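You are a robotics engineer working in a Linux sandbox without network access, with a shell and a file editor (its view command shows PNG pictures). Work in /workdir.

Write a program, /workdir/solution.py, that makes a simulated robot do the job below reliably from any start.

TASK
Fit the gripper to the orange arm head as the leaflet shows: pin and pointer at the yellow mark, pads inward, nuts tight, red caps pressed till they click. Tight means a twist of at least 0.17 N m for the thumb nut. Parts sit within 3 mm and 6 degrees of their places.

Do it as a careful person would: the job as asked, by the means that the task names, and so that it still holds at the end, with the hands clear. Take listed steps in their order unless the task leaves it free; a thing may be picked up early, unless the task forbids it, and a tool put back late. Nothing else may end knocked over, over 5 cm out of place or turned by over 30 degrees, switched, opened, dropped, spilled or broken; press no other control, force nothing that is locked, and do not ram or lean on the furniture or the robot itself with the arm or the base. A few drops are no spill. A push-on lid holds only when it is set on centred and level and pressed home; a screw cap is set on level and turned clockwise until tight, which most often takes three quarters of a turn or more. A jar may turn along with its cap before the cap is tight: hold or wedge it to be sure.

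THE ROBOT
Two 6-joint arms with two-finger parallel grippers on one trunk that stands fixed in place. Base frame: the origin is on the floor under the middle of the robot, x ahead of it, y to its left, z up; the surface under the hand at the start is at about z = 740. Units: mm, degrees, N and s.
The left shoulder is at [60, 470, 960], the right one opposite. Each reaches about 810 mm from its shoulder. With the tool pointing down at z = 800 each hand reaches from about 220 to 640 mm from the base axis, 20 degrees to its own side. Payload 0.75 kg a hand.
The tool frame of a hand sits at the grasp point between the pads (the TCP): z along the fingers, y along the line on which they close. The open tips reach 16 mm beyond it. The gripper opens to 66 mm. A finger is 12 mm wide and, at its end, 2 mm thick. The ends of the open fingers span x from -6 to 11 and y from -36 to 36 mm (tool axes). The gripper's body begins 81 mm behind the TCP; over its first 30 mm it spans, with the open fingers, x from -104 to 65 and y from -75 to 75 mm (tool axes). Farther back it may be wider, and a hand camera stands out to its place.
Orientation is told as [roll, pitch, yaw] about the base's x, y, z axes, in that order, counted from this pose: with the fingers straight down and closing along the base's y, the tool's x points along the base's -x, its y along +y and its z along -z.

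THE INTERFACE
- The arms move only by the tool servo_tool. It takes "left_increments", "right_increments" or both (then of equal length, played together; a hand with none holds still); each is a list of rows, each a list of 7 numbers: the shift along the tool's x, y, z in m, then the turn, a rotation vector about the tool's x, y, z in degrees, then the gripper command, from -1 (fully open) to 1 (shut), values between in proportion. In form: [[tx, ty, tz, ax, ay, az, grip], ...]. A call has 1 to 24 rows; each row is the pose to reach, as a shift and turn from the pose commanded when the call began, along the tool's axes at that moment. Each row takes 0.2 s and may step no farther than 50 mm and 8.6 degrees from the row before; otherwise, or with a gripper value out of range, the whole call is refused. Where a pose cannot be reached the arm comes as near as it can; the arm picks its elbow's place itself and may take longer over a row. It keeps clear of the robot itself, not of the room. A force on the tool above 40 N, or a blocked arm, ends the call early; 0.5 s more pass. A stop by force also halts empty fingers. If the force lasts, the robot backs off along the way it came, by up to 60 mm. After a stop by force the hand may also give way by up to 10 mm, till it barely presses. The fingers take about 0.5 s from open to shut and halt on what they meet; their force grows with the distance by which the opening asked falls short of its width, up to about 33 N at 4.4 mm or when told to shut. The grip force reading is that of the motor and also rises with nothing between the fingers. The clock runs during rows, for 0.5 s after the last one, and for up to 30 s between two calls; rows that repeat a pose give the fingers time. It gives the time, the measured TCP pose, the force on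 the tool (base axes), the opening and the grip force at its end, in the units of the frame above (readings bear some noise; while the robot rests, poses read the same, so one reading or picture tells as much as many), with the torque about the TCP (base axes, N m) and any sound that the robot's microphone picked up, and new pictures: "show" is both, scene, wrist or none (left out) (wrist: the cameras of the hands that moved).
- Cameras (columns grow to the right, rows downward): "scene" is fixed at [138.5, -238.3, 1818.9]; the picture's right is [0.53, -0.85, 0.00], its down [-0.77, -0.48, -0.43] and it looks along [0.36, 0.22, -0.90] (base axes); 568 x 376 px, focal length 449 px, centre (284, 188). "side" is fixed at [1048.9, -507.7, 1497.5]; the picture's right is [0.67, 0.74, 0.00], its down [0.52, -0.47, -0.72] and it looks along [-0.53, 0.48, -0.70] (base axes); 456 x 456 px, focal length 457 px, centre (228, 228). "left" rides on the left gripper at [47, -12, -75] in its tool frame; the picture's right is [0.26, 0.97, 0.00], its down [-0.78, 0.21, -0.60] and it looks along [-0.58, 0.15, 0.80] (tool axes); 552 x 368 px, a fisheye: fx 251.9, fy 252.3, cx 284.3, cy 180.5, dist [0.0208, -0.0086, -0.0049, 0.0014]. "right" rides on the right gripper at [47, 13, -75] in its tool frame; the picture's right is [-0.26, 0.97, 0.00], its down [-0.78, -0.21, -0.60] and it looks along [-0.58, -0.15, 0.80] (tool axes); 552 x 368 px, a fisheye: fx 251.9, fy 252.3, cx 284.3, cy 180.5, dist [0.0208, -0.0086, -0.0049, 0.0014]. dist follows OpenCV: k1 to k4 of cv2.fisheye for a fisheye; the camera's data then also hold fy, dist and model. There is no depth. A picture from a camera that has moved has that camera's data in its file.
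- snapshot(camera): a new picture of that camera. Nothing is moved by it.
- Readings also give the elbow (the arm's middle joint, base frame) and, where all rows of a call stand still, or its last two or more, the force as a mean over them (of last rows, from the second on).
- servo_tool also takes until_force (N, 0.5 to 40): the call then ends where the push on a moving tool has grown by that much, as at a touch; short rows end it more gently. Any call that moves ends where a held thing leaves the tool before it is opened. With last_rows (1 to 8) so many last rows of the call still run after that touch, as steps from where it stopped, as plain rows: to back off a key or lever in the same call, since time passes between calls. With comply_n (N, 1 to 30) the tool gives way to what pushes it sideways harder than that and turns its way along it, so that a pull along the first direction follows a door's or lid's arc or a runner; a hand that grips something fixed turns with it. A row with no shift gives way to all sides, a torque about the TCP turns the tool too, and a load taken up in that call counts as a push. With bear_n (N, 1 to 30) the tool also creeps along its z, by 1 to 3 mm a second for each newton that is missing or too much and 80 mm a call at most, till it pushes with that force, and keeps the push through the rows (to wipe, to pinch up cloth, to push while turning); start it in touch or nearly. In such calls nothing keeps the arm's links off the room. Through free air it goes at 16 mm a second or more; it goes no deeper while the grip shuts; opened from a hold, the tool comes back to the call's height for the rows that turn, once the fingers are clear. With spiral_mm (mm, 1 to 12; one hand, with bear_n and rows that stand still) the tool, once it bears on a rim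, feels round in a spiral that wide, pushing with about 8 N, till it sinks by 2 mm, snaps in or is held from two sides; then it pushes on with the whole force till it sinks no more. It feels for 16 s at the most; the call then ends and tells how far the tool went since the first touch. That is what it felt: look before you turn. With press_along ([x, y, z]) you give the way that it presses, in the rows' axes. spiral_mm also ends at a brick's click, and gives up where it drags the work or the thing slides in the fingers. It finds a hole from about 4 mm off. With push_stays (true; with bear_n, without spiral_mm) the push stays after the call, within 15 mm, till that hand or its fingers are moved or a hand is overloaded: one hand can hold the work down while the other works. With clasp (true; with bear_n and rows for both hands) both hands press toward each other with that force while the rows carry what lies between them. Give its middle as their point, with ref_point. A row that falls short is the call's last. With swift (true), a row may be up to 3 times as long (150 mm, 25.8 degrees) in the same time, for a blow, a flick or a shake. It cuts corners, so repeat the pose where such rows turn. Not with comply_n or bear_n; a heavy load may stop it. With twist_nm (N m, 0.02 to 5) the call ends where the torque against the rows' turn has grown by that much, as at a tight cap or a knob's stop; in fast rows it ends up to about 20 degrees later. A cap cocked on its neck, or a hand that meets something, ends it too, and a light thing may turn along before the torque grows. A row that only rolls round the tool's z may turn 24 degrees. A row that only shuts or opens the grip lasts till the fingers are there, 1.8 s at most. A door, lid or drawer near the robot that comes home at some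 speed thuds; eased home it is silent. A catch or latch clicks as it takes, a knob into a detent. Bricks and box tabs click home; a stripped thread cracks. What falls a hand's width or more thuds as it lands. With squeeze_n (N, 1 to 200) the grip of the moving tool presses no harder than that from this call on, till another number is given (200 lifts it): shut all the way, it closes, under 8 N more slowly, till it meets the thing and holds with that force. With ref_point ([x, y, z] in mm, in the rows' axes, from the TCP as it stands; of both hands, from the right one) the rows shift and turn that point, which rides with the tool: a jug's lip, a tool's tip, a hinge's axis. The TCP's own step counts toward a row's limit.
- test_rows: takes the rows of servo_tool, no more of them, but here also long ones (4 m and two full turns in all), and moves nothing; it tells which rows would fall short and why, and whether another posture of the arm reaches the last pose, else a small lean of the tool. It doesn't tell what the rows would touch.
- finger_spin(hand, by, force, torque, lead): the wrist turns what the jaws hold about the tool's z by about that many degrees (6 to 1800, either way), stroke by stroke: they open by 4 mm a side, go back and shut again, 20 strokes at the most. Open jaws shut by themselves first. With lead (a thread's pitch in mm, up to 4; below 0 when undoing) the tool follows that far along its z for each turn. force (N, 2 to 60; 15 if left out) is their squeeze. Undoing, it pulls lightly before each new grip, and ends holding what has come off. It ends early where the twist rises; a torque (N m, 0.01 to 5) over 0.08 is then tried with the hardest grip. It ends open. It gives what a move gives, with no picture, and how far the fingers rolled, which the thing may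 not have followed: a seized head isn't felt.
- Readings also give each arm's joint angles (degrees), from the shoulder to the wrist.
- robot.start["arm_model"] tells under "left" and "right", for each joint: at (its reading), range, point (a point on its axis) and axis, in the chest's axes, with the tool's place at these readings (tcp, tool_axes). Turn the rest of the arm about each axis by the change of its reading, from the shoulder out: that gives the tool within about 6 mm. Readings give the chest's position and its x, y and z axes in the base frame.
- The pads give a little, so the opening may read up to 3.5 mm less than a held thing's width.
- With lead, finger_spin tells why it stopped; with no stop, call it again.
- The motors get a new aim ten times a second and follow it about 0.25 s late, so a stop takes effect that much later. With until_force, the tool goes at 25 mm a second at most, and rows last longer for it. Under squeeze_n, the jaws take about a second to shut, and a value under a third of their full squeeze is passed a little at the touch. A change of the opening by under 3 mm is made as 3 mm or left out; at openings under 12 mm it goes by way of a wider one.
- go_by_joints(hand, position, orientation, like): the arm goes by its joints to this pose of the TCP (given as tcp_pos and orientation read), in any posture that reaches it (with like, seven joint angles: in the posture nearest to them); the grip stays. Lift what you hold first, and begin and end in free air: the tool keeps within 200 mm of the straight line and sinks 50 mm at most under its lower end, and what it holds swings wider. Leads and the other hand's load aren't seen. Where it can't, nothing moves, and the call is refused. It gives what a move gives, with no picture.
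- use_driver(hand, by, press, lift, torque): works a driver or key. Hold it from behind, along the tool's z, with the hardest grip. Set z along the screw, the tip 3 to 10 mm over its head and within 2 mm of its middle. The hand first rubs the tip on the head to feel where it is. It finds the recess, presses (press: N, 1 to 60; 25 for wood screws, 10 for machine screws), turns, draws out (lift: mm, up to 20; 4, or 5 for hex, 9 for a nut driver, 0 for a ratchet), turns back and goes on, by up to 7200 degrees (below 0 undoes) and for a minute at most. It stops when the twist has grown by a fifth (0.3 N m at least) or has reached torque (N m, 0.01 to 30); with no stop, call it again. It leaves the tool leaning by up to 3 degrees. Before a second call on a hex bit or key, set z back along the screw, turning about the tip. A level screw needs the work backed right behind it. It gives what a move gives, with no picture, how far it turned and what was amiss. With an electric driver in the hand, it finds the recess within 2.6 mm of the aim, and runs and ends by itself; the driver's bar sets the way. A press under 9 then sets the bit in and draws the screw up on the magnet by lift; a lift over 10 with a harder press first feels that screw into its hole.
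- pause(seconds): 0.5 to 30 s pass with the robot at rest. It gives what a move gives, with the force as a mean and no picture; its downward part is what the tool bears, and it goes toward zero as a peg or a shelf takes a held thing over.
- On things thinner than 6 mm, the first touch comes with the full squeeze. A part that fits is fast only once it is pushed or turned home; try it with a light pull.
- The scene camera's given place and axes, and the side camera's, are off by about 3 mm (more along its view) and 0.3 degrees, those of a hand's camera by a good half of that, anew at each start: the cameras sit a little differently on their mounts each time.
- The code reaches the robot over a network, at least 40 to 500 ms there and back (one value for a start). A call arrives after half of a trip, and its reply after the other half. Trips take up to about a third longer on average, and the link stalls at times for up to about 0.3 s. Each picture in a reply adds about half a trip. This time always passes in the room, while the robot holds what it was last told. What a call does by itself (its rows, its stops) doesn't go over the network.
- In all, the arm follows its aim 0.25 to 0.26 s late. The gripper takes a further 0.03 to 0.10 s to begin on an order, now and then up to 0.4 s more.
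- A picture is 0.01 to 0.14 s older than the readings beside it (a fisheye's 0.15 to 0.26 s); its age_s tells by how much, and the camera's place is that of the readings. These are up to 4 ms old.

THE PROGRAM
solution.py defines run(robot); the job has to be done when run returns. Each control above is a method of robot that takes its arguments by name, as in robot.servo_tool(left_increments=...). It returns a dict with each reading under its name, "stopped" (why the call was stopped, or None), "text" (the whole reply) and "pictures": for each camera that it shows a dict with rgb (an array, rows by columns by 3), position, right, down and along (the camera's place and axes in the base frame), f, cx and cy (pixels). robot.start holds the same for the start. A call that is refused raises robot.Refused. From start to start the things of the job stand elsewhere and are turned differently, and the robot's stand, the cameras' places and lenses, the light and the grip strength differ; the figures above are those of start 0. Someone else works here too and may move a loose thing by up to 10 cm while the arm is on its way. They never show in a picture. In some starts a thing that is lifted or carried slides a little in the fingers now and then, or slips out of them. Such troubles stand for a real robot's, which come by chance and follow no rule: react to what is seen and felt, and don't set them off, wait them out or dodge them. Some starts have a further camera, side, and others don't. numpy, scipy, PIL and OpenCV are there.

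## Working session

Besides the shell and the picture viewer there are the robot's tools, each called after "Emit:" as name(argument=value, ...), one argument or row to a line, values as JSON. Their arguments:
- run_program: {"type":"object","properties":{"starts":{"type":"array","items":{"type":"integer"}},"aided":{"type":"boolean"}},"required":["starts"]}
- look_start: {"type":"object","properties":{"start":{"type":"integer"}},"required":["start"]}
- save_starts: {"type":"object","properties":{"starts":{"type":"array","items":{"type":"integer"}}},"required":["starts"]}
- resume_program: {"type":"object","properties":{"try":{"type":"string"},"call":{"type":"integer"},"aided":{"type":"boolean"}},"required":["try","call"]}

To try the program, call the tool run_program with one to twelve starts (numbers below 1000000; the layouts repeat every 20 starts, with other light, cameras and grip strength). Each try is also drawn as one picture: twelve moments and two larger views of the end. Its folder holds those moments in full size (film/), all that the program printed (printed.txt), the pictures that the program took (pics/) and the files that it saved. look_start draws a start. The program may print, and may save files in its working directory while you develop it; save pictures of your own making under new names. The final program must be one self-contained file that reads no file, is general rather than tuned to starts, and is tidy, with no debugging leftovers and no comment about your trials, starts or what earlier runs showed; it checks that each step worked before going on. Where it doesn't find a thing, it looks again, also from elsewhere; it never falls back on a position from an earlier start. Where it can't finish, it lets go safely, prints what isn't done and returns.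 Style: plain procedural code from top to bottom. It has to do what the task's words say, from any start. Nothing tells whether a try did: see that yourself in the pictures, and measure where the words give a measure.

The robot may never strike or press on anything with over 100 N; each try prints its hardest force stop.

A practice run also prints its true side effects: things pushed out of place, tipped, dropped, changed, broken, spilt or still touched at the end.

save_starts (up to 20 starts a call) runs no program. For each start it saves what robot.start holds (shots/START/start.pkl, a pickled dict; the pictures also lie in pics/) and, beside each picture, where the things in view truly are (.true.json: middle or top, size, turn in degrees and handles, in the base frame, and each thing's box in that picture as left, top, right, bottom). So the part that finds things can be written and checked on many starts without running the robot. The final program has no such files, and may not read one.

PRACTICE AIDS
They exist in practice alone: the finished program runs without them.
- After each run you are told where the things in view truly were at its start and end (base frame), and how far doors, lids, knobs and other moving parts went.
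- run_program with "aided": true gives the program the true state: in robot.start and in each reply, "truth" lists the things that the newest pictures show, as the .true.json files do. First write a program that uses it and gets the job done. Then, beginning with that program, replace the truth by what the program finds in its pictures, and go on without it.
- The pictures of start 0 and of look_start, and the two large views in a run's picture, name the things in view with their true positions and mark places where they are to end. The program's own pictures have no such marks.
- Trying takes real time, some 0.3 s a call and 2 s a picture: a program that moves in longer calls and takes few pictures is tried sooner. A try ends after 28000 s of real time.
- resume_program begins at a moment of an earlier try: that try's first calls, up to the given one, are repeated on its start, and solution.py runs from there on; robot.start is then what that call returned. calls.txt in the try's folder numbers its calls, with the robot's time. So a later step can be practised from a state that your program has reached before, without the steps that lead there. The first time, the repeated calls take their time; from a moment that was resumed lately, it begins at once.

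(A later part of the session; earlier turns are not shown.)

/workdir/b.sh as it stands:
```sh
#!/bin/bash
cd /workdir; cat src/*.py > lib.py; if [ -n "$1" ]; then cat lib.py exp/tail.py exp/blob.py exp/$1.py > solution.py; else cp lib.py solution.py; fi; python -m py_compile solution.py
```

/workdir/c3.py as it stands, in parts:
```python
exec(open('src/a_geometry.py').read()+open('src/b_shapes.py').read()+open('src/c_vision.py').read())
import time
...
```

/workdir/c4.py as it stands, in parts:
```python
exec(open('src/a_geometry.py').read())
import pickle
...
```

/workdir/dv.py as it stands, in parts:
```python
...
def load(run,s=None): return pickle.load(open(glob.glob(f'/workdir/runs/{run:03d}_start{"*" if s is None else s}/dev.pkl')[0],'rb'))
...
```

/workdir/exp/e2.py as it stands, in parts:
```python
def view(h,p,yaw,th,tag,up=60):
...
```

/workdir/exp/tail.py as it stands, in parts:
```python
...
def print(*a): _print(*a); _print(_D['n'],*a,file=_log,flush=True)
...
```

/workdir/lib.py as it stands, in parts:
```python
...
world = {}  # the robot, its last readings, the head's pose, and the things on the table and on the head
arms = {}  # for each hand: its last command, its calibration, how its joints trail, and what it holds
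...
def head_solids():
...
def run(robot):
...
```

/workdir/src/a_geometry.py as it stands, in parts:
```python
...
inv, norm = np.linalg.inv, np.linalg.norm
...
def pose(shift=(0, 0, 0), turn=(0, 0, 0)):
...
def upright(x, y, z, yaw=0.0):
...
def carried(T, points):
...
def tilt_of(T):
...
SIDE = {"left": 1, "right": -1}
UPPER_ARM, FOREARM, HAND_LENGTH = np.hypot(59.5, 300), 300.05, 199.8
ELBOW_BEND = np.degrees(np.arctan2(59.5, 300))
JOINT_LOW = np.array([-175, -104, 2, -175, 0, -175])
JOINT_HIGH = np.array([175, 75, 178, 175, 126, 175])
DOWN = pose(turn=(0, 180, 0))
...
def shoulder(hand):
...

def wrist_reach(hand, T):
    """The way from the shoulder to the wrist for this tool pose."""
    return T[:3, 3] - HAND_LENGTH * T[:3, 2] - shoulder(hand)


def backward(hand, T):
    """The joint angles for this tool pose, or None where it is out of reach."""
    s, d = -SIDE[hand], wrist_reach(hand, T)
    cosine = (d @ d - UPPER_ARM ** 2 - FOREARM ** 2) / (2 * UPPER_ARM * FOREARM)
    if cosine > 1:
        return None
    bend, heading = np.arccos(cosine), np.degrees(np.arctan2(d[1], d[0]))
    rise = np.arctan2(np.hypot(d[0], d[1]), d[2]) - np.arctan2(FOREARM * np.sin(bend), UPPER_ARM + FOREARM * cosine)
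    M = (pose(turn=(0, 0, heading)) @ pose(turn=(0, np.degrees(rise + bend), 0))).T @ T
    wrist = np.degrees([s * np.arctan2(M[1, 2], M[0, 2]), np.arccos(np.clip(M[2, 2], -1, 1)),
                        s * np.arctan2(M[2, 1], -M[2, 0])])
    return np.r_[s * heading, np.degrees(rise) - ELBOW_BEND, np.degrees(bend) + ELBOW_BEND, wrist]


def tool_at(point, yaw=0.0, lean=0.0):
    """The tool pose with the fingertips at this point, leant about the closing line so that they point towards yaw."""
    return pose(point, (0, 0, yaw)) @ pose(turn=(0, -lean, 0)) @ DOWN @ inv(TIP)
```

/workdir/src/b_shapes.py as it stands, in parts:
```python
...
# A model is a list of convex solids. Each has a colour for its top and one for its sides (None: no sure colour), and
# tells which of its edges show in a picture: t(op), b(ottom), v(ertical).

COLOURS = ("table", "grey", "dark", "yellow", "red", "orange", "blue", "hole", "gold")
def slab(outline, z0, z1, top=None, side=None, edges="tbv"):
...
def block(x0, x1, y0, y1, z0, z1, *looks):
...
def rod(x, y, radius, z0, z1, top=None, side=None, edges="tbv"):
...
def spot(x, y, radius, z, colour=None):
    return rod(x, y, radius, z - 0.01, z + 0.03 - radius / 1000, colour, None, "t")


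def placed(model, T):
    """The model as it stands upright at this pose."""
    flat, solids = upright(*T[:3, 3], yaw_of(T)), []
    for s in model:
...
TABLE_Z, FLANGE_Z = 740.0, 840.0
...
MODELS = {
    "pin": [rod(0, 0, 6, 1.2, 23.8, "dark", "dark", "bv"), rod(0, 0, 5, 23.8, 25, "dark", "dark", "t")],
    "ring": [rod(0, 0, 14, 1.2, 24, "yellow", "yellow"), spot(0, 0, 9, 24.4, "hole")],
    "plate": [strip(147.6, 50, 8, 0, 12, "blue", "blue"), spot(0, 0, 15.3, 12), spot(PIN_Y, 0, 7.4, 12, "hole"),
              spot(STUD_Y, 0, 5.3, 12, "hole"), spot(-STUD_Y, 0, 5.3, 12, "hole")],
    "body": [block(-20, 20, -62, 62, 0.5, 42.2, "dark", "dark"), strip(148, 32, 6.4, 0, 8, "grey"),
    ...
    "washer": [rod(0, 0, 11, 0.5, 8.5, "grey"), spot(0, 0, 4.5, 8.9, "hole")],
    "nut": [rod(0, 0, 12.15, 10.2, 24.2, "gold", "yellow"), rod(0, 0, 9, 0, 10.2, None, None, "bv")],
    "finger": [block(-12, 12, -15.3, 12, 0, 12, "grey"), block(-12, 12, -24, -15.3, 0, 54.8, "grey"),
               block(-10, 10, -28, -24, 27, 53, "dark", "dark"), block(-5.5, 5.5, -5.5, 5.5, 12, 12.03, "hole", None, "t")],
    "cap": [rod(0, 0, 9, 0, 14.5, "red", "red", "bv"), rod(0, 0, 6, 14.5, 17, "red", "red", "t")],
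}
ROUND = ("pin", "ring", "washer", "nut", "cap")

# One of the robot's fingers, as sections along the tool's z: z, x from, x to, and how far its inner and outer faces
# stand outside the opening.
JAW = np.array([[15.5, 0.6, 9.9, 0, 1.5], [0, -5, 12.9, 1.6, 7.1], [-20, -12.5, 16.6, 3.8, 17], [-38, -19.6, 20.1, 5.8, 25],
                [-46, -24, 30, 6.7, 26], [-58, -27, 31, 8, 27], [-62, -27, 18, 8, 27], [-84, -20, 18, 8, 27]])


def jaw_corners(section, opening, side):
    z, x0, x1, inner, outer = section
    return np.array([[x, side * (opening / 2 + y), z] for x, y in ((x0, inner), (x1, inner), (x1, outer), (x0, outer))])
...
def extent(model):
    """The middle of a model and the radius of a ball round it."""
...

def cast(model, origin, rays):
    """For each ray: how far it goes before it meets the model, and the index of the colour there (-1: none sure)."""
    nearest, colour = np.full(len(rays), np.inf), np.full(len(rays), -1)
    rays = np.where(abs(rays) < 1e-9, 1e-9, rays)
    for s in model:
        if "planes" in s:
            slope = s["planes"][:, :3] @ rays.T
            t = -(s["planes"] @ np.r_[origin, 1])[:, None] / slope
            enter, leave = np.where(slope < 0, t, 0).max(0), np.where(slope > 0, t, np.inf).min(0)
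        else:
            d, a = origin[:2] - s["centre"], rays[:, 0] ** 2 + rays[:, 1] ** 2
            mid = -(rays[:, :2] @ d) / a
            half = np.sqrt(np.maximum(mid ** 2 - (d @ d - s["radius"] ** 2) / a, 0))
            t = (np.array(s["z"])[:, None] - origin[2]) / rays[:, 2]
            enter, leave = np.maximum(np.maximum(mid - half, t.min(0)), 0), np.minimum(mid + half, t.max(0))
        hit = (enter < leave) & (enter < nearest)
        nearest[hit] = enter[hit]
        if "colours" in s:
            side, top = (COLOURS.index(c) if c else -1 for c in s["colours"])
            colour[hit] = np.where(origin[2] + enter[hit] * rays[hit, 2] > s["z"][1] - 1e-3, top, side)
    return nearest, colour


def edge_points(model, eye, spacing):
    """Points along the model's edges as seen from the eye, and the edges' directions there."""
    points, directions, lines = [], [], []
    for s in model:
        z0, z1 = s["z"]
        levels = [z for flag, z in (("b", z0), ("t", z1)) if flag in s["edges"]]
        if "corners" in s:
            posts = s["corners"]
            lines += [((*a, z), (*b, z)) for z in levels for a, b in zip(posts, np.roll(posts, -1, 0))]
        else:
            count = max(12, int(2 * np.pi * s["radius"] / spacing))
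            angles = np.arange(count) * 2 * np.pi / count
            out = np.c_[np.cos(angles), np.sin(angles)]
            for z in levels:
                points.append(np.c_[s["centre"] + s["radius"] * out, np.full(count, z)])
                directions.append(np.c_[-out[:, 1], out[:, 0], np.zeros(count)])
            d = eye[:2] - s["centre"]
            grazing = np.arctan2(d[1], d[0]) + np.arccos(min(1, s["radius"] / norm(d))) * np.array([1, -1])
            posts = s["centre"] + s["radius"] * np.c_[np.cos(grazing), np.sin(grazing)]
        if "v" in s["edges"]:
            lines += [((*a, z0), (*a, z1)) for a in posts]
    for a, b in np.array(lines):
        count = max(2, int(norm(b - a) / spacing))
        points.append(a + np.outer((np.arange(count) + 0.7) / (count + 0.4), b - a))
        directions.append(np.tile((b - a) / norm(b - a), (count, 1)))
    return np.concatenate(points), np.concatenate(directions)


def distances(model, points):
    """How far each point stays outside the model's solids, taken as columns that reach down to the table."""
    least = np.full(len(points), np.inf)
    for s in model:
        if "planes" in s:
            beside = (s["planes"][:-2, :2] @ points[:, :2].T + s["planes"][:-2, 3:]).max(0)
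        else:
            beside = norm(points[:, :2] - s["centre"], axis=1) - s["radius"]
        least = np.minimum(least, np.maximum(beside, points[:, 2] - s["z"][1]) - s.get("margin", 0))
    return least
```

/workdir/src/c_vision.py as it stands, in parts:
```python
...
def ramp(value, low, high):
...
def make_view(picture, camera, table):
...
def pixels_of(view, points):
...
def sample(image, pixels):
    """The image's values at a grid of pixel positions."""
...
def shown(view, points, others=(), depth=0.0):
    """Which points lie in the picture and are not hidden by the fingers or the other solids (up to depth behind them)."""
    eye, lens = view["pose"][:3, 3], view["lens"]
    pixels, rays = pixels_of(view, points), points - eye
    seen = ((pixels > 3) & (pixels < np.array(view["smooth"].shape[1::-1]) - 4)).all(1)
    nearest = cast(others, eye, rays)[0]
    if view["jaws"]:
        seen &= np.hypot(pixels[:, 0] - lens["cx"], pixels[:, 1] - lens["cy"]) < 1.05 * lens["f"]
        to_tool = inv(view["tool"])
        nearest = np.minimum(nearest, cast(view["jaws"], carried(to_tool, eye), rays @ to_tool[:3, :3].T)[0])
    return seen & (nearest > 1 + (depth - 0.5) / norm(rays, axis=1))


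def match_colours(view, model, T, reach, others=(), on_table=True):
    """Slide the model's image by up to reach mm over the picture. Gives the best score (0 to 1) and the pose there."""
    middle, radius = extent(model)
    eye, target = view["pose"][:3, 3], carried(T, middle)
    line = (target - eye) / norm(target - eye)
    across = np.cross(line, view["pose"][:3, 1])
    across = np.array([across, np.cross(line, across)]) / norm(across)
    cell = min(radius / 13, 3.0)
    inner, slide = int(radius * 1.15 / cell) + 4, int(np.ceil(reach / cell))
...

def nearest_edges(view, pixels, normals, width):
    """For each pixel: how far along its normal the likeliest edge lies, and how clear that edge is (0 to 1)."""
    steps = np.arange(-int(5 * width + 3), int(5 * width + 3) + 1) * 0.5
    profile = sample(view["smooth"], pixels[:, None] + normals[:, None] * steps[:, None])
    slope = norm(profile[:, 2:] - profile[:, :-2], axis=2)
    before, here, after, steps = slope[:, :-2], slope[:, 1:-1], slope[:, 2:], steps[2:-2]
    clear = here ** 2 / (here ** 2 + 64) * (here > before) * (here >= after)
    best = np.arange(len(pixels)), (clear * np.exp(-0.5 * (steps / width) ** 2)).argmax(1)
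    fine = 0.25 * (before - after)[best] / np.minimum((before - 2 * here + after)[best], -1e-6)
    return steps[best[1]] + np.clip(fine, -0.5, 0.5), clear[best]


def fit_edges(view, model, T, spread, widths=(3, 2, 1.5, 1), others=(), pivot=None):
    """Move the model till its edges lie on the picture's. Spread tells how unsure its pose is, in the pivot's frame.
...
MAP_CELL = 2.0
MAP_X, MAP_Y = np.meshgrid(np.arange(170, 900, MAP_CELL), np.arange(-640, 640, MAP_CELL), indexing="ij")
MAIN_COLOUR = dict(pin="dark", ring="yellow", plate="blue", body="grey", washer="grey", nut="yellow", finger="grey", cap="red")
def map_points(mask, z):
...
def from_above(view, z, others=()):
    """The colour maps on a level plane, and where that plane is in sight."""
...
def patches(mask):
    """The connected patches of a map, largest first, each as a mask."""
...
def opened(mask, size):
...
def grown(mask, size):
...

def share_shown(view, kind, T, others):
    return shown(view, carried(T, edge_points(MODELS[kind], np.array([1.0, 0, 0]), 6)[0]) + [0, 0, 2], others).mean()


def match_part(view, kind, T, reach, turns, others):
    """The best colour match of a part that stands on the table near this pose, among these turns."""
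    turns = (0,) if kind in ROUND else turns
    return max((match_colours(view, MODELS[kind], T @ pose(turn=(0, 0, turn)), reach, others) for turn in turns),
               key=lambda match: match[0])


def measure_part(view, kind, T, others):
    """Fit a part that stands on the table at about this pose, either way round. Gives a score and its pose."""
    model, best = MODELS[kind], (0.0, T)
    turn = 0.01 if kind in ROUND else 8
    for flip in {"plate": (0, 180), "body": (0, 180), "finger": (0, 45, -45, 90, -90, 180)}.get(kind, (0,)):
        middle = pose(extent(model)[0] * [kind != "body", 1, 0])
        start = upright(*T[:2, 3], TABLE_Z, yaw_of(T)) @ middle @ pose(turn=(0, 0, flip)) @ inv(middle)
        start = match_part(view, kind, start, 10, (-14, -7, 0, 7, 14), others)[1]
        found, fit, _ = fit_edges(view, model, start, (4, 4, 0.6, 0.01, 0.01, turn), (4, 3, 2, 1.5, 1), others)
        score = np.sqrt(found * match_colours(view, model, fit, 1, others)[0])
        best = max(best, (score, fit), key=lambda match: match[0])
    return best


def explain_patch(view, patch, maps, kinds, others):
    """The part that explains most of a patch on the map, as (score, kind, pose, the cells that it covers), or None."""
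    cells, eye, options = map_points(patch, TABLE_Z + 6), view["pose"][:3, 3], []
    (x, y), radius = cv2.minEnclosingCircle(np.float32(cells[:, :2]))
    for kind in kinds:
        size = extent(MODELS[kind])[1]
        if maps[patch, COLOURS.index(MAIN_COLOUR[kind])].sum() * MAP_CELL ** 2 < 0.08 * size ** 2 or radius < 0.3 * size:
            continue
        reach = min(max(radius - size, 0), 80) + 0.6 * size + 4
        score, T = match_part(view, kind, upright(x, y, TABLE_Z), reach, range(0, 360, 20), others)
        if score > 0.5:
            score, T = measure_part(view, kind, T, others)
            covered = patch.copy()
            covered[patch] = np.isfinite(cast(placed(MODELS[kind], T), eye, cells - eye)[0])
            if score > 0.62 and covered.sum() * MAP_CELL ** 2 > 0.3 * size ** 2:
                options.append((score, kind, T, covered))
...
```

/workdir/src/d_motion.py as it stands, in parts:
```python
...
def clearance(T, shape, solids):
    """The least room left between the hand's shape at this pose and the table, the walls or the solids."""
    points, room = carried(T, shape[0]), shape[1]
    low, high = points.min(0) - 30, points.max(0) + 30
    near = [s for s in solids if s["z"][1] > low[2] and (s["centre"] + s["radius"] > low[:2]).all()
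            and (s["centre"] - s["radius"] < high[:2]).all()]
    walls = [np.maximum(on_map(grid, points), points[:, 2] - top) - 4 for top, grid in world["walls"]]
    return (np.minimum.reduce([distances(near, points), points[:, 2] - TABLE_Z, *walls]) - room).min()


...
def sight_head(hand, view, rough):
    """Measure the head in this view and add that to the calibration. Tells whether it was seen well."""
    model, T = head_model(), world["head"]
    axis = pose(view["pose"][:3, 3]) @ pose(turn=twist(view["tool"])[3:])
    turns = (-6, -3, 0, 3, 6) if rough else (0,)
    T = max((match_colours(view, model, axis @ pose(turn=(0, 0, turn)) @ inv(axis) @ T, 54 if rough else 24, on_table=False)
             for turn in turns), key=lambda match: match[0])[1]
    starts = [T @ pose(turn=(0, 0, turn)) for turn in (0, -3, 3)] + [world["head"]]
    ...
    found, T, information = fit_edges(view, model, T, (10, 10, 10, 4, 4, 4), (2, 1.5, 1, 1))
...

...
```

View /workdir/view/a.png

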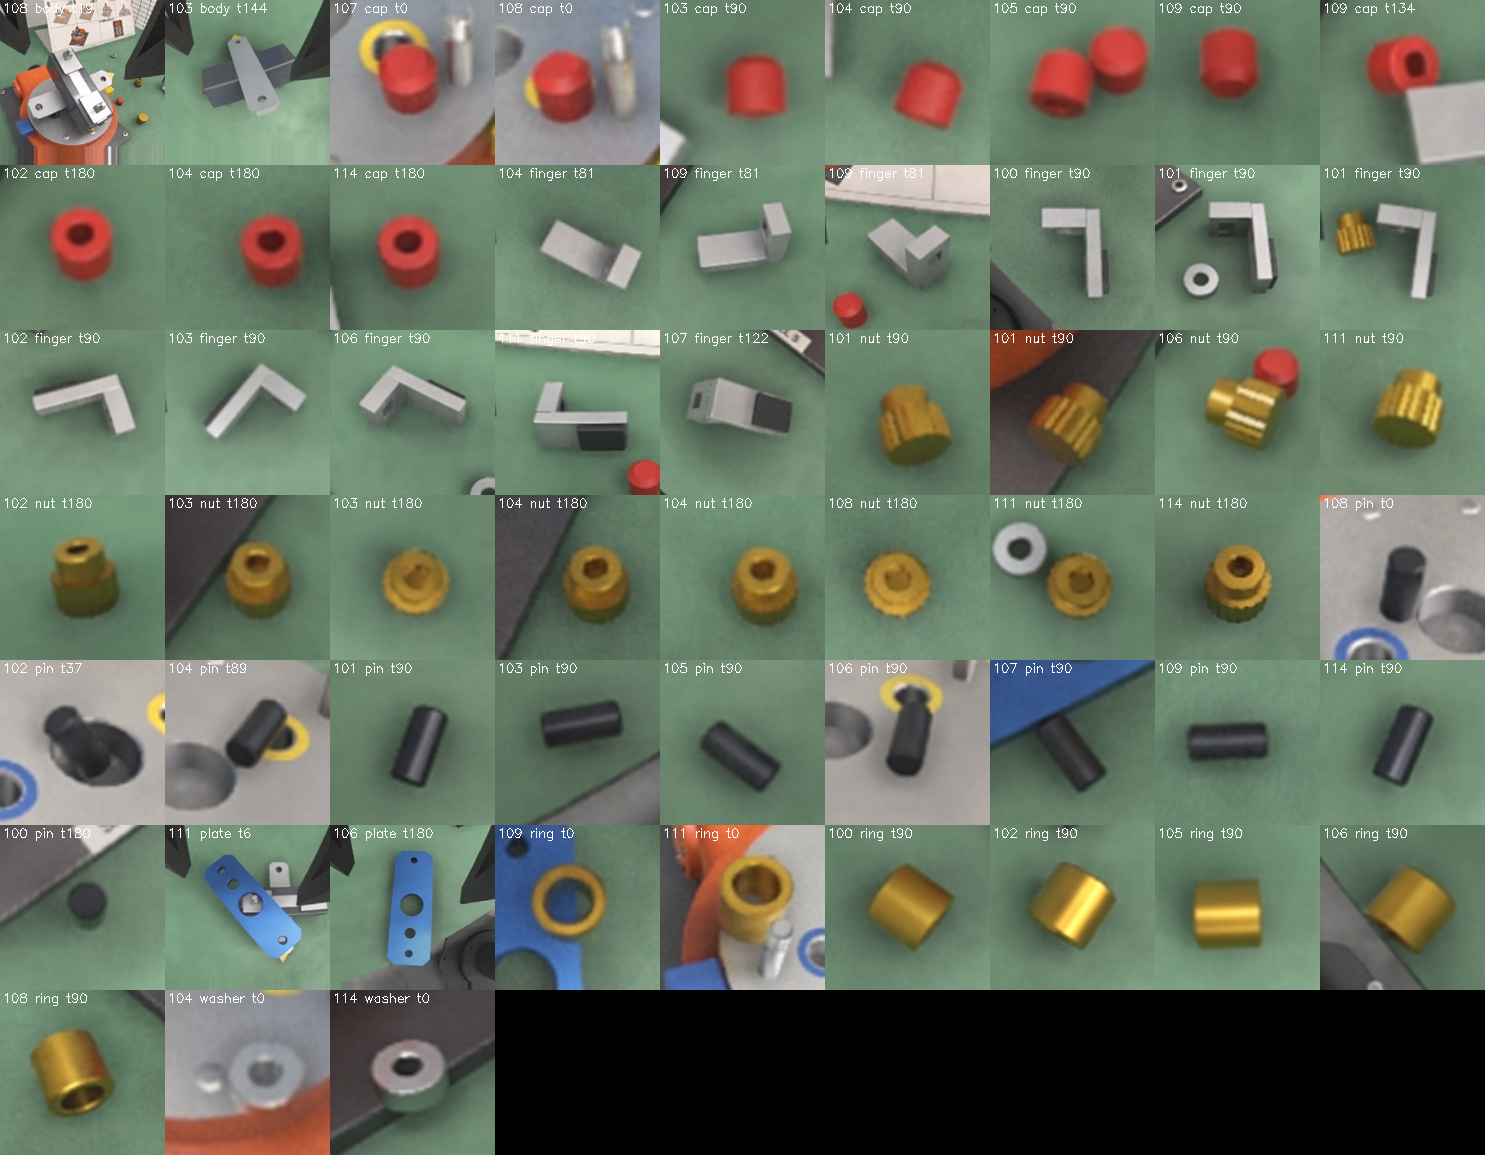

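```bash
cd /workdir && cp -r src src_022 && python - <<'EOF'
def sub(p,pairs):
    s=open(p).read()
    for a,b in pairs:
        assert s.count(a)==1,(p,a,s.count(a)); s=s.replace(a,b)
    open(p,'w').write(s)
import pickle; open('/workdir/sub.py','w').write('''def sub(p,pairs):
    p='/workdir/'+p; s=open(p).read()
    for a,b in pairs:
        assert s.count(a)==1,(p,a,s.count(a)); s=s.replace(a,b)
    open(p,'w').write(s)
def between(p,a,b,new):
    p='/workdir/'+p; s=open(p).read(); assert s.count(a)==1,(a,s.count(a)); i=s.index(a); j=s.index(b,i) if b else len(s)
    open(p,'w').write(s[:i]+new+s[j:])
''')
EOF
python - <<'EOF'
from sub import *
between('src/a_geometry.py','def wrist_reach','def tool_at','''def wrist_reach(hand, T):
    """The way from the shoulder to the wrist for this tool pose, or for each of a stack of poses."""
    return T[..., :3, 3] - HAND_LENGTH * T[..., :3, 2] - shoulder(hand)


def backward(hand, T):
    """The joint angles for this tool pose, or for each of a stack of poses."""
    s, (x, y, z) = -SIDE[hand], wrist_reach(hand, T).T
    bend = np.arccos(np.minimum((x * x + y * y + z * z - UPPER_ARM ** 2 - FOREARM ** 2) / (2 * UPPER_ARM * FOREARM), 1))
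    heading = np.arctan2(y, x)
    rise = np.arctan2(np.hypot(x, y), z) - np.arctan2(FOREARM * np.sin(bend), UPPER_ARM + FOREARM * np.cos(bend))
    ch, sh, cp, sp = np.cos(heading), np.sin(heading), np.cos(rise + bend), np.sin(rise + bend)
    forearm = np.array([[ch * cp, sh * cp, -sp], [-sh, ch, 0 * sh], [ch * sp, sh * sp, cp]])
    M = np.einsum("ij...,...jk->ik...", forearm, T[..., :3, :3])
    q = [s * heading, rise, bend, s * np.arctan2(M[1, 2], M[0, 2]), np.arccos(np.clip(M[2, 2], -1, 1)),
         s * np.arctan2(M[2, 1], -M[2, 0])]
    return np.degrees(q).T + [0, -ELBOW_BEND, ELBOW_BEND, 0, 0, 0]


''')
sub('src/a_geometry.py',[("[175, 75, 178,","[175, 70, 178,")])
sub('src/b_shapes.py',[
("tells which of its edges show in a picture: t(op), b(ottom), v(ertical).","tells which of its edges show in a picture: t(op), b(ottom), v(ertical), and f(ar) for an end that faces away."),
('''    return rod(x, y, radius, z - 0.01, z + 0.03 - radius / 1000, colour, None, "t")
''','''    return rod(x, y, radius, z - 0.01, z + 0.03 - radius / 1000, colour, None, "t")


def spot_below(radius, z, colour=None):
    return rod(0, 0, radius, z - 0.03, z, None, colour, "b")
'''),
('''[rod(0, 0, 6, 1.2, 23.8, "dark", "dark", "bv"), rod(0, 0, 5, 23.8, 25, "dark", "dark", "t")],''',
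 '''[rod(0, 0, 6, 1.2, 23.8, "dark", "dark", "fv"), rod(0, 0, 5, 23.8, 25, None, "dark", "t"),
            rod(0, 0, 5, 0, 1.2, None, None, "b")],'''),
('''spot(0, 0, 9, 24.4, "hole")],''','''spot(0, 0, 9, 24.4, "hole"), spot_below(9, 0.8)],'''),
('''rod(0, 0, 9, 0, 10.2, None, None, "bv")],''','''rod(0, 0, 9, 0, 10.2, None, None, "bv"), spot_below(4.3, 0)],'''),
('''block(-5.5, 5.5, -5.5, 5.5, 12, 12.03, "hole", None, "t")],''','''block(-5.5, 5.5, -5.5, 5.5, -0.03, 12.03, "hole", "hole", "tb")],'''),
('''[rod(0, 0, 9, 0, 14.5, "red", "red", "bv"), rod(0, 0, 6, 14.5, 17, "red", "red", "t")],''','''[rod(0, 0, 9, 0, 14.5, "red", "red", "bfv"), rod(0, 0, 6, 14.5, 17, "red", "red", "t"), spot_below(4.2, 0, "hole")],'''),
('''ROUND = ("pin", "ring", "washer", "nut", "cap")
''','''ROUND = ("pin", "ring", "washer", "nut", "cap")
REVERSIBLE = ("pin", "ring", "plate", "washer")  # the same either way up

# The ways in which a part that has fallen may lie, besides upright.
FALLEN = {"pin": [pose((0, 0, 6), (0, 90, 0))], "ring": [pose((0, 0, 14), (0, 90, 0))],
          "nut": [pose((0, 0, 12), (0, 90, 0)), pose((0, 0, 24), (0, 180, 0))],
          "cap": [pose((0, 0, 9), (0, 90, 0)), pose((0, 0, 17), (0, 180, 0))],
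          "finger": [pose((0, 0, 12), (0, 90, 0)), pose((0, 0, 12), (0, -90, 0)), pose((0, 0, 23.7), (81.6, 0, 0)),
                     pose((0, 0, 16.6), (-122.5, 0, 0))]}
'''),
('''        levels = [z for flag, z in (("b", z0), ("t", z1)) if flag in s["edges"]]
''','''        levels = [z for flag, z, far in (("b", z0, eye[2] > z0), ("t", z1, eye[2] < z1))
                  if flag in s["edges"] or far and "f" in s["edges"]]
'''),
('''def distances(model, points):''','''OUTLINES = {kind: edge_points([dict(s, edges="tbv") for s in model], np.array([1e3, 0, 0]), 8)[0] for kind, model in MODELS.items()}
MIDDLES = {kind: extent(model)[0] * [0, 1, 1] for kind, model in MODELS.items()}
SIZES = {kind: extent(model)[1] for kind, model in MODELS.items()}


def middle_of(kind, T):
    return carried(T, MIDDLES[kind])


def spun(kind, T, angle):
    """The pose of a part after a turn about the vertical through its middle."""
    pivot = pose(middle_of(kind, T))
    return pivot @ pose(turn=(0, 0, angle)) @ inv(pivot) @ T


def resting(kind, rest, place):
    """The pose of a part that rests in this way with its middle over this place."""
    return pose(place - middle_of(kind, rest) * [1, 1, 0]) @ rest


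def spins_freely(kind, T):
    return kind in ROUND and abs(T[2, 2]) > 0.9


def solids_of(kind, T):
    """The room that a part takes up at this pose."""
    if T[2, 2] > 0.98:
        return placed(MODELS[kind], T)
    points = carried(T, OUTLINES[kind])
    return [slab(points[ConvexHull(points[:, :2]).vertices, :2], points[:, 2].min(), points[:, 2].max())]


def distances(model, points):'''),
])
between('src/c_vision.py','def share_shown',None,'''def share_shown(view, kind, T, others):
    return shown(view, carried(T, OUTLINES[kind]) + [0, 0, 2], others).mean()


def best_of(options):
    return max(options, key=lambda option: option[0])


def match_part(view, kind, T, reach, turns, others):
    """The best colour match of a part that rests on the table near this pose, among these turns."""
    return best_of(match_colours(view, MODELS[kind], spun(kind, T, turn), reach, others)
                   for turn in ((0,) if spins_freely(kind, T) else turns))


def measure_part(view, kind, T, others):
    """Fit a part that rests on the table at about this pose. Gives a score and its pose."""
    T = match_part(view, kind, T, 10, (-14, -7, 0, 7, 14), others)[1]
    spread = (4, 4, 0.6, 0.01, 0.01, 0.01 if spins_freely(kind, T) else 8)
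    found, T, _ = fit_edges(view, MODELS[kind], T, spread, (4, 3, 2, 1.5, 1), others, pose(middle_of(kind, T)))
    return np.sqrt(found * match_colours(view, MODELS[kind], T, 1, others)[0]), T


def measure_any_way(view, kind, T, others):
    """As measure_part, where the part may also be turned in one of the ways that look alike."""
    turns = (0,) if spins_freely(kind, T) else (0, 180) if kind in ("plate", "body") else (0, 45, -45, 90, -90, 180)
    return best_of(measure_part(view, kind, spun(kind, T, turn), others) for turn in turns)


def explain_patch(view, patch, maps, sought, others):
    """The part that explains most of a patch on the map, as (score, kind, pose, the cells that it covers), or None."""
    cells, eye, options = map_points(patch, TABLE_Z + 6), view["pose"][:3, 3], []
    (x, y), radius = cv2.minEnclosingCircle(np.float32(cells[:, :2]))
    for kind, rest in sought:
        size = SIZES[kind]
        if maps[patch, COLOURS.index(MAIN_COLOUR[kind])].sum() * MAP_CELL ** 2 < 0.08 * size ** 2 or radius < 0.3 * size:
            continue
        reach = min(max(radius - size, 0), 80) + 0.6 * size + 4
        score, T = match_part(view, kind, resting(kind, rest, (x, y, TABLE_Z)), reach, range(0, 360, 20), others)
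        if score > 0.5:
            score, T = measure_any_way(view, kind, T, others)
            covered = patch.copy()
            covered[patch] = np.isfinite(cast(MODELS[kind], carried(inv(T), eye), (cells - eye) @ T[:3, :3])[0])
            if score > 0.62 and covered.sum() * MAP_CELL ** 2 > 0.3 * size ** 2:
                options.append((score, kind, T, covered))
    return max(options, key=lambda option: option[0] * option[3].sum() ** 0.12, default=None)


def find_parts(view, sought, others, ground):
    """The parts that a hand camera's view shows on this ground, each with how sure that is. Sought are (kind, rest) pairs."""
    maps, seen = from_above(view, TABLE_Z + 6, others)
    eye, parts = view["pose"][:3, 3], []
    near = (MAP_X - eye[0]) ** 2 + (MAP_Y - eye[1]) ** 2 + (TABLE_Z - eye[2]) ** 2 < 560 ** 2
    waiting = patches(opened((maps[..., 0] < 0.5) & seen & near & ground, 5))
    while waiting:
        patch = waiting.pop()
        best = explain_patch(view, patch, maps, sought, others)
        if best:
            score, kind, T, covered = best
            sure = score * (0.5 + 0.5 * share_shown(view, kind, T, others)) * (1 - norm(T[:3, 3] - eye) / 2500)
            parts.append(dict(kind=kind, pose=T, sure=sure))
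            waiting += patches(opened(patch & ~grown(covered, 7), 7))
    return parts


def tell_rest(views, kind, place, others):
    """How a part that has fallen lies at this place, judged from all these views. Gives a score and its pose."""
    options = []
    for rest in [np.eye(4)] + FALLEN.get(kind, []):
        for turn in (0,) if spins_freely(kind, rest) else range(0, 360, 30):
            start = spun(kind, resting(kind, rest, place), turn)
            if match_part(views[0], kind, start, 14, (-8, 8), others)[0] > 0.35:
                fits = [measure_part(view, kind, start, others) for view in views]
                options.append((np.mean([fit[0] for fit in fits]), best_of(fits)[1]))
    return best_of(options or [(0.0, None)])


''')
EOF
./b.sh; cat > q3.py <<'EOF'
from dv import *
import multiprocessing as mp
rows=pickle.load(open('drops.pkl','rb'))
def gv(v):
    w=make_view(v['lens'],v['pose'],v['green']); w.update(v); return w
def tilt_ok(k,T,t):
    a=tilt_of(T); b=t['tilt']
    if k in REVERSIBLE: a,b=min(a,180-a),min(b,180-b)
    return abs(a-b)<6
def job(n):
    d=rows[n]; t=d['truth']; k=d['kind']; c=np.array(t['centre'])
    w,a=pickle.loads(d['views'][0]['state']); world.update(w); arms.update(a); world['walls']=d['walls']; head=head_solids(); out=[]
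    sought=[(x,np.eye(4)) for x in MODELS]+[(k,r) for r in FALLEN.get(k,[])]; vs=[gv(v) for v in d['views'] if v['cam']!='scene']; t0=time.time()
    for v in vs:
        ps=[p for p in find_parts(v,sought,head,(d['walls'][0][1]>6)&(d['table']>4)) if norm(middle_of(p['kind'],p['pose'])[:2]-c[:2])<22]
        vis=share_shown(v,'cap',upright(*c[:2],742),head)
        out.append('%3d v%.1f '%(norm(v['pose'][:3,3]-c),vis)+('%s %.2f t%3d%s'%(ps[0]['kind'][:3],ps[0]['sure'],tilt_of(ps[0]['pose']),' ' if tilt_ok(k,ps[0]['pose'],t) and ps[0]['kind']==k else '!') if ps else '      -       '))
    return '%3d %s %-6s t%3d | '%(n,d['start'],k,t['tilt'])+' | '.join(out)+' %.0fs'%(time.time()-t0)
if __name__=='__main__':
    ns=[n for n,d in enumerate(rows) if d['kind'] in FALLEN and d['truth']['centre'][2]<770]
    ns.sort(key=lambda n:(rows[n]['kind'],rows[n]['truth']['tilt']))
    with mp.Pool(2) as p:
        for l in p.imap(job,ns): print(l,flush=True)
EOF
export OMP_NUM_THREADS=1 OPENBLAS_NUM_THREADS=1; time python q3.py
```

```text
  3 100 cap    t  0 | 138 v1.0 cap 0.74 t  0  | 258 v1.0 cap 0.77 t  0  | 254 v1.0 cap 0.76 t  0  | 185 v1.0 cap 0.84 t  0  26s
  6 100 cap    t  0 | 210 v1.0 cap 0.81 t  0  | 259 v1.0 cap 0.78 t  0  | 251 v1.0 cap 0.77 t  0  | 185 v1.0 cap 0.84 t  0  26s
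 13 101 cap    t  0 | 108 v0.6 cap 0.57 t 90! | 271 v1.0 cap 0.70 t  0  | 273 v1.0 cap 0.69 t  0  | 192 v1.0 cap 0.76 t  0  22s
 16 101 cap    t  0 | 191 v0.0       -        | 224 v1.0 cap 0.75 t  0  | 274 v1.0 cap 0.74 t  0  | 190 v1.0 cap 0.78 t  0  18s
 27 102 cap    t  0 | 168 v0.1       -        | 248 v1.0 cap 0.74 t  0  | 257 v1.0 cap 0.73 t  0  | 189 v1.0 cap 0.80 t  0  19s
 38 103 cap    t  0 | 213 v0.0       -        | 237 v1.0 nut 0.75 t  0! | 231 v1.0 cap 0.72 t  0  | 186 v1.0 cap 0.74 t  0  18s
 65 106 cap    t  0 | 344 v0.0       -        | 399 v1.0 cap 0.59 t 89! | 437 v1.0 cap 0.55 t  0  | 186 v1.0 cap 0.75 t  0  22s
 74 107 cap    t  0 | 116 v1.0 cap 0.88 t  0  | 247 v1.0 cap 0.70 t  0  | 250 v1.0 cap 0.72 t  0  | 188 v1.0 cap 0.78 t  0  15s
 84 108 cap    t  0 | 104 v0.1       -        | 264 v1.0 cap 0.74 t  0  | 274 v1.0 cap 0.74 t  0  | 186 v1.0 cap 0.76 t  0  19s
104 111 cap    t  0 | 167 v1.0 cap 0.83 t  0  | 263 v1.0 cap 0.70 t  0  | 271 v1.0 cap 0.72 t  0  | 186 v1.0 cap 0.81 t  0  25s
107 111 cap    t  0 | 155 v0.4 cap 0.63 t  0  | 276 v1.0 cap 0.71 t  0  | 267 v1.0 cap 0.71 t  0  | 188 v1.0 cap 0.77 t  0  18s
116 114 cap    t  0 | 205 v0.0       -        | 254 v1.0 cap 0.72 t  0  | 253 v1.0 cap 0.76 t  0  | 188 v1.0 cap 0.78 t  0  20s
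 35 103 cap    t 90 | 117 v0.9 cap 0.75 t 89  | 238 v1.0 cap 0.63 t 89  | 257 v1.0 cap 0.66 t 90  | 184 v1.0 cap 0.68 t 90  18s
 49 104 cap    t 90 | 147 v0.5 cap 0.76 t 90  | 256 v1.0 cap 0.68 t 89  | 257 v1.0 cap 0.60 t 89  | 188 v1.0 cap 0.71 t 90  24s
 56 105 cap    t 90 | 222 v0.0       -        | 305 v0.0       -        | 363 v1.0 cap 0.55 t  0! | 186 v1.0 cap 0.70 t  0! 26s
 94 109 cap    t 90 | 100 v1.0 cap 0.91 t 89  | 257 v1.0 cap 0.77 t 89  | 266 v1.0 cap 0.76 t 89  | 185 v1.0 cap 0.81 t 89  31s
 97 109 cap    t134 | 261 v0.0       -        | 307 v0.7 cap 0.65 t 90! | 299 v0.0       -        | 184 v1.0 cap 0.58 t  0! 35s
 24 102 cap    t180 | 220 v0.0       -        | 319 v1.0 cap 0.68 t 90! | 315 v1.0 cap 0.72 t  0! | 188 v1.0 cap 0.78 t179  17s
 46 104 cap    t180 | 133 v0.4 cap 0.68 t179  | 243 v1.0 cap 0.74 t179  | 238 v1.0 cap 0.75 t  0! | 186 v1.0 cap 0.80 t179  28s
113 114 cap    t180 | 180 v1.0       -        | 254 v1.0 cap 0.73 t179  | 274 v1.0 cap 0.73 t179  | 188 v1.0 cap 0.78 t179  34s
  5 100 finger t  0 | 159 v1.0 fin 0.87 t  0  | 245 v1.0 fin 0.78 t  0  | 242 v1.0 fin 0.83 t  0  | 203 v1.0 fin 0.78 t  0  64s
 23 102 finger t  0 | 306 v0.0       -        | 393 v1.0 fin 0.58 t  0  | 430 v1.0 fin 0.55 t  0  | 203 v1.0 fin 0.64 t  0  38s
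 37 103 finger t  0 | 169 v1.0 fin 0.78 t  0  | 261 v1.0 fin 0.76 t  0  | 247 v1.0 fin 0.71 t  0  | 201 v1.0 fin 0.81 t  0  34s
 48 104 finger t  0 | 201 v1.0 fin 0.72 t  0  | 255 v1.0 fin 0.81 t  0  | 264 v1.0 fin 0.73 t  0  | 202 v1.0 fin 0.79 t  0  59s
 55 105 finger t  0 | 222 v0.8 fin 0.59 t  0  | 240 v1.0 fin 0.81 t  0  | 240 v1.0 fin 0.74 t  0  | 201 v1.0 fin 0.81 t  0  63s
 58 105 finger t  0 | 173 v1.0 fin 0.68 t  0  | 245 v1.0 fin 0.77 t  0  | 250 v1.0 fin 0.64 t  0  | 203 v1.0 fin 0.78 t  0  86s
 64 106 finger t  0 | 281 v0.0       -        | 256 v1.0 fin 0.74 t  0  | 279 v0.0 was 0.35 t  0! | 202 v1.0 fin 0.86 t  0  53s
 73 107 finger t  0 | 171 v1.0 fin 0.84 t  0  | 237 v1.0 fin 0.79 t  0  | 228 v1.0 fin 0.74 t  0  | 201 v1.0 fin 0.82 t  0  55s
 86 108 finger t  0 | 169 v0.0       -        | 241 v1.0 fin 0.84 t  0  | 244 v1.0 fin 0.80 t  0  | 200 v1.0 fin 0.88 t  0  58s
103 111 finger t  0 | 183 v1.0 fin 0.84 t  0  | 252 v1.0 fin 0.80 t  0  | 240 v1.0 fin 0.72 t  0  | 203 v1.0 fin 0.81 t  0  65s
112 114 finger t  0 | 156 v1.0 fin 0.84 t  0  | 244 v1.0 fin 0.79 t  0  | 250 v1.0 fin 0.81 t  0  | 203 v1.0 fin 0.80 t  0  48s
Still running in the background as job /tmp/bash_jobs.1000/2b39fdf05e2b (pid 6764).
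```

```bash
cd /workdir && kill -- -$(cat /tmp/bash_jobs.1000/2b39fdf05e2b/pid); sleep 1; export OMP_NUM_THREADS=1 OPENBLAS_NUM_THREADS=1; python - <<'EOF'
import cProfile,pstats
from q3 import *
cProfile.run('print(job(5))','/tmp/p.out')
pstats.Stats('/tmp/p.out').sort_stats('cumtime').print_stats(22)
EOF
```

```text
  5 100 finger t  0 | 159 v1.0 fin 0.87 t  0  | 245 v1.0 fin 0.78 t  0  | 242 v1.0 fin 0.83 t  0  | 203 v1.0 fin 0.78 t  0  65s
Thu Dec 24 12:15:01 2026    /tmp/p.out

         21294473 function calls (21137274 primitive calls) in 64.978 seconds

   Ordered by: cumulative time
   List reduced from 191 to 22 due to restriction <22>

   ncalls  tottime  percall  cumtime  percall filename:lineno(function)
        1    0.000    0.000   64.978   64.978 {built-in method builtins.exec}
        1    0.001    0.001   64.978   64.978 <string>:1(<module>)
        1    0.001    0.001   64.977   64.977 /workdir/q3.py:10(job)
        4    0.006    0.001   64.869   16.217 <string>:610(find_parts)
       35    0.108    0.003   62.549    1.787 <string>:591(explain_patch)
157060/604    0.052    0.000   62.361    0.103 {built-in method builtins.max}
 1109/366    0.002    0.000   62.359    0.170 <string>:567(best_of)
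     6665    2.044    0.000   45.416    0.007 <string>:408(match_colours)
      946    0.006    0.000   42.225    0.045 <string>:571(match_part)
     6868    0.059    0.000   42.197    0.006 <string>:573(<genexpr>)
      163    0.001    0.000   40.624    0.249 <string>:585(measure_any_way)
      906    0.003    0.000   40.620    0.045 <string>:588(<genexpr>)
      743    0.020    0.000   40.560    0.055 <string>:577(measure_part)
    10406    1.033    0.000   26.463    0.003 <string>:395(shown)
    31352   20.308    0.001   25.875    0.001 <string>:241(cast)
      743    0.967    0.001   16.310    0.022 <string>:453(fit_edges)
    50027   13.865    0.000   13.865    0.000 {matchTemplate}
     3712    2.319    0.001    6.094    0.002 <string>:264(edge_points)
    46763    1.692    0.000    5.012    0.000 <string>:378(pixels_of)
   689576    4.261    0.000    4.261    0.000 {method 'reduce' of 'numpy.ufunc' objects}
```

```bash
cd /workdir && python - <<'EOF'
from sub import *
between('src/c_vision.py','def match_colours','def nearest_edges','''def best_of(options):
    return max(options, key=lambda option: option[0])


def score_colours(maps, known, colour, body):
    """How well an image of colour indices goes with the colour maps, for each shift. Only known cells count."""
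    misfit, weight, total = 0, 0, 0
    for index in np.unique(colour[colour >= 0]):
        mask = (colour == index).astype(np.float32)
        agree = cv2.matchTemplate(maps[..., index] * known, mask / mask.sum(), cv2.TM_CCORR)
        share, say = 1 if known.all() else cv2.matchTemplate(known, mask / mask.sum(), cv2.TM_CCORR), mask.sum() ** 0.4
        misfit = misfit + say * share * np.log(0.04 + 0.96 * np.clip(agree / (share + 1e-3), 0, 1))
        weight, total = weight + say * share, total + say
    inside = 1 if known.all() else cv2.matchTemplate(known, np.float32(body / body.sum()), cv2.TM_CCORR)
    return np.exp(misfit / (weight + 1e-3 * total)) * np.clip(0.85 + 0.15 * inside, 0, 1) * ramp(inside, 0.05, 0.45)


def match_colours(view, model, T, reach, others=(), ground="table", turns=(0,)):
    """Slide the model's image by up to reach mm over the picture, at each of these turns about the vertical.

    With a ground, the model rests on a level surface of that colour. Gives the best score (0 to 1) and the pose there.
    """
    middle, radius = extent(model)
    eye, target = view["pose"][:3, 3], carried(T, middle)
    line = (target - eye) / norm(target - eye)
    across = np.cross(line, view["pose"][:3, 1])
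    across = np.array([across, np.cross(line, across)]) / norm(across)
    cell = min(radius / 13, 3.0)
    inner, slide = int(radius * 1.15 / cell) + 4, int(np.ceil(reach / cell))
    steps = np.arange(-inner - slide, inner + slide + 1) * cell
    grid = target + steps[:, None, None] * across[1] + steps[None, :, None] * across[0]
    points, size, core = grid.reshape(-1, 3), len(steps), slice(slide, len(steps) - slide)
    known = shown(view, points, others, 3 * radius if ground else 0).reshape(size, size).astype(np.float32)
    maps, options = sample(view["maps"], pixels_of(view, points).reshape(size, size, 2)), []
    for turn in turns:
        turned = pose(target, (0, 0, turn)) @ pose(-target) @ T
        depth, colour = cast(model, carried(inv(turned), eye), (grid[core, core].reshape(-1, 3) - eye) @ turned[:3, :3])
        body, colour = np.isfinite(depth).reshape(2 * inner + 1, -1).astype(np.uint8), colour.reshape(2 * inner + 1, -1)
        if ground:
            colour[(cv2.dilate(body, np.ones((7, 7))) > 0) & (body == 0)] = COLOURS.index(ground)
        scores = score_colours(maps, known, colour, body)
        row, column = np.unravel_index(scores.argmax(), scores.shape)
        ray = grid[inner + row, inner + column] - eye
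        ray *= (target[2] - eye[2]) / min(ray[2], -1e-3) if ground else norm(target - eye) / norm(ray)
        options.append((float(scores[row, column]), pose(eye + ray - target) @ turned))
    return best_of(options)


''')
between('src/c_vision.py','''def best_of(options):
    return max(options, key=lambda option: option[0])


def match_part''','def measure_part','''def match_part(view, kind, T, reach, turns, others):
    """The best colour match of a part that rests on the table near this pose, among these turns."""
    return match_colours(view, MODELS[kind], T, reach, others, turns=(0,) if spins_freely(kind, T) else turns)


''')
between('src/c_vision.py','def explain_patch','def find_parts','''def explain_patch(view, patch, maps, sought, others):
    """The part that explains most of a patch on the map, as (score, kind, pose, the cells that it covers), or None."""
    cells, eye, options = map_points(patch, TABLE_Z + 6), view["pose"][:3, 3], []
    (x, y), radius = cv2.minEnclosingCircle(np.float32(cells[:, :2]))
    for kind, rests in sought.items():
        size = SIZES[kind]
        if maps[patch, COLOURS.index(MAIN_COLOUR[kind])].sum() * MAP_CELL ** 2 < 0.08 * size ** 2 or radius < 0.3 * size:
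            continue
        reach = min(max(radius - size, 0), 80) + 0.6 * size + 4
        score, T = best_of(match_part(view, kind, resting(kind, rest, (x, y, TABLE_Z)), reach, range(0, 360, 20), others)
                           for rest in rests)
        if score > 0.5:
            score, T = measure_any_way(view, kind, T, others)
            covered = patch.copy()
            covered[patch] = np.isfinite(cast(MODELS[kind], carried(inv(T), eye), (cells - eye) @ T[:3, :3])[0])
            if score > 0.62 and covered.sum() * MAP_CELL ** 2 > 0.3 * size ** 2:
                options.append((score, kind, T, covered))
    return max(options, key=lambda option: option[0] * option[3].sum() ** 0.12, default=None)


''')
sub('src/c_vision.py',[("each with how sure that is. Sought are (kind, rest) pairs.","each with how sure that is.\n\n    Sought tells the kinds to look for, and for each the ways in which it may rest.\n    "),
('''    eye, lens = view["pose"][:3, 3], view["lens"]
    pixels, rays = pixels_of(view, points), points - eye
    seen = ((pixels > 3) & (pixels < np.array(view["smooth"].shape[1::-1]) - 4)).all(1)
    nearest = cast(others, eye, rays)[0]
''','''    eye, lens = view["pose"][:3, 3], view["lens"]
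    pixels, rays = pixels_of(view, points), points - eye
    seen = ((pixels > 3) & (pixels < np.array(view["smooth"].shape[1::-1]) - 4)).all(1)
    ends = np.r_[[eye], points + rays * (depth / norm(rays, axis=1))[:, None]]
    nearest = cast(within(others, ends.min(0), ends.max(0)), eye, rays)[0]
''')])
sub('src/b_shapes.py',[('''def cast(model, origin, rays):''','''def within(model, low, high):
    """The solids that may reach into the box between these corners."""
    return [s for s in model if s["z"][1] > low[2] and low[0] - s["radius"] < s["centre"][0] < high[0] + s["radius"]
            and low[1] - s["radius"] < s["centre"][1] < high[1] + s["radius"]]


def cast(model, origin, rays):''')])
sub('src/d_motion.py',[('''    low, high = points.min(0) - 30, points.max(0) + 30
    near = [s for s in solids if s["z"][1] > low[2] and (s["centre"] + s["radius"] > low[:2]).all()
            and (s["centre"] - s["radius"] < high[:2]).all()]
''','''    near = within(solids, points.min(0) - 30, points.max(0) + 30)
''')])
import re
for f in 'c_vision d_motion f_job'.split():
    p='/workdir/src/%s.py'%f; s=open(p).read(); open(p,'w').write(s.replace('on_table=False','ground=None'))
EOF
./b.sh; sed -i 's/sought=\[.*FALLEN.get(k,\[\])\];/sought={x:[np.eye(4)]+(FALLEN[k] if x==k else []) for x in MODELS};/' q3.py; export OMP_NUM_THREADS=1 OPENBLAS_NUM_THREADS=1; python - <<'EOF'
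import cProfile,pstats
from q3 import *
cProfile.run('print(job(5))','/tmp/p.out')
pstats.Stats('/tmp/p.out').sort_stats('tottime').print_stats(12)
EOF
```

```text
  5 100 finger t  0 | 159 v1.0       -        | 245 v1.0       -        | 242 v1.0       -        | 203 v1.0       -        19s
Thu Dec 24 12:16:05 2026    /tmp/p.out

         4441465 function calls (4406022 primitive calls) in 19.527 seconds

   Ordered by: internal time
   List reduced from 192 to 12 due to restriction <12>

   ncalls  tottime  percall  cumtime  percall filename:lineno(function)
    24355    7.201    0.000    7.201    0.000 {matchTemplate}
     7498    4.488    0.001    5.699    0.001 <string>:247(cast)
   140673    1.401    0.000    1.401    0.000 {method 'reduce' of 'numpy.ufunc' objects}
      952    0.529    0.001    1.394    0.001 <string>:270(edge_points)
     3353    0.466    0.000    8.077    0.002 <string>:419(score_colours)
      585    0.334    0.001   13.077    0.022 <string>:432(match_colours)
     9758    0.318    0.000    0.953    0.000 <string>:384(pixels_of)
      191    0.245    0.001    3.713    0.019 <string>:475(fit_edges)
     1561    0.200    0.000    5.006    0.003 <string>:401(shown)
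    25461    0.197    0.000    0.206    0.000 <string>:44(carried)
```

```bash
cd /workdir && export OMP_NUM_THREADS=1 OPENBLAS_NUM_THREADS=1; python - <<'EOF'
from q3 import *
for n in [n for n,d in enumerate(rows) if d['kind']=='finger' and d['truth']['centre'][2]<770][::2]:
    d=rows[n]; t=d['truth']; k=d['kind']; c=np.array(t['centre'])
    w,a=pickle.loads(d['views'][0]['state']); world.update(w); arms.update(a); head=head_solids()
    v=gv(d['views'][1]); out=[]
    for rest in [np.eye(4)]+FALLEN[k]:
        s,T=match_part(v,k,resting(k,rest,(c[0]+5,c[1]-5,TABLE_Z)),22,range(0,360,20),head)
        out.append('%.2f %.2f %.2f'%(s,measure_part(v,k,T,head)[0],measure_any_way(v,k,T,head)[0]))
    print(n,t['tilt'],' | '.join(out))
EOF
```

```text
2 90 0.70 0.67 0.67 | 0.65 0.42 0.62 | 0.66 0.49 0.49 | 0.81 0.63 0.63 | 0.62 0.52 0.52
12 90 0.74 0.54 0.54 | 0.76 0.38 0.51 | 0.82 0.40 0.40 | 0.88 0.48 0.48 | 0.75 0.35 0.43
23 0 0.72 0.69 0.69 | 0.84 0.34 0.50 | 0.86 0.41 0.42 | 0.87 0.12 0.42 | 0.86 0.60 0.60
34 90 0.64 0.41 0.41 | 0.76 0.78 0.78 | 0.67 0.37 0.45 | 0.89 0.46 0.46 | 0.62 0.31 0.44
45 81 0.58 0.39 0.39 | 0.62 0.37 0.49 | 0.82 0.35 0.39 | 0.94 0.24 0.30 | 0.81 0.27 0.36
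55 0 0.91 0.91 0.91 | 0.77 0.32 0.36 | 0.82 0.61 0.61 | 0.96 0.05 0.37 | 0.72 0.37 0.37
64 0 0.84 0.94 0.94 | 0.92 0.39 0.47 | 0.73 0.53 0.53 | 0.86 0.54 0.54 | 0.83 0.55 0.55
73 0 0.91 0.88 0.88 | 0.82 0.40 0.40 | 0.67 0.42 0.42 | 0.91 0.70 0.70 | 0.64 0.52 0.55
86 0 0.84 0.94 0.94 | 0.65 0.45 0.45 | 0.68 0.24 0.45 | 0.99 0.47 0.47 | 0.61 0.34 0.44
96 81 0.70 0.50 0.50 | 0.74 0.43 0.45 | 0.76 0.31 0.41 | 0.93 0.79 0.79 | 0.78 0.37 0.37
106 90 0.70 0.45 0.45 | 0.91 0.87 0.87 | 0.89 0.49 0.54 | 0.89 0.64 0.64 | 0.84 0.46 0.46
115 0 0.79 0.90 0.90 | 0.69 0.41 0.41 | 0.71 0.33 0.38 | 0.97 0.22 0.35 | 0.72 0.31 0.46
```

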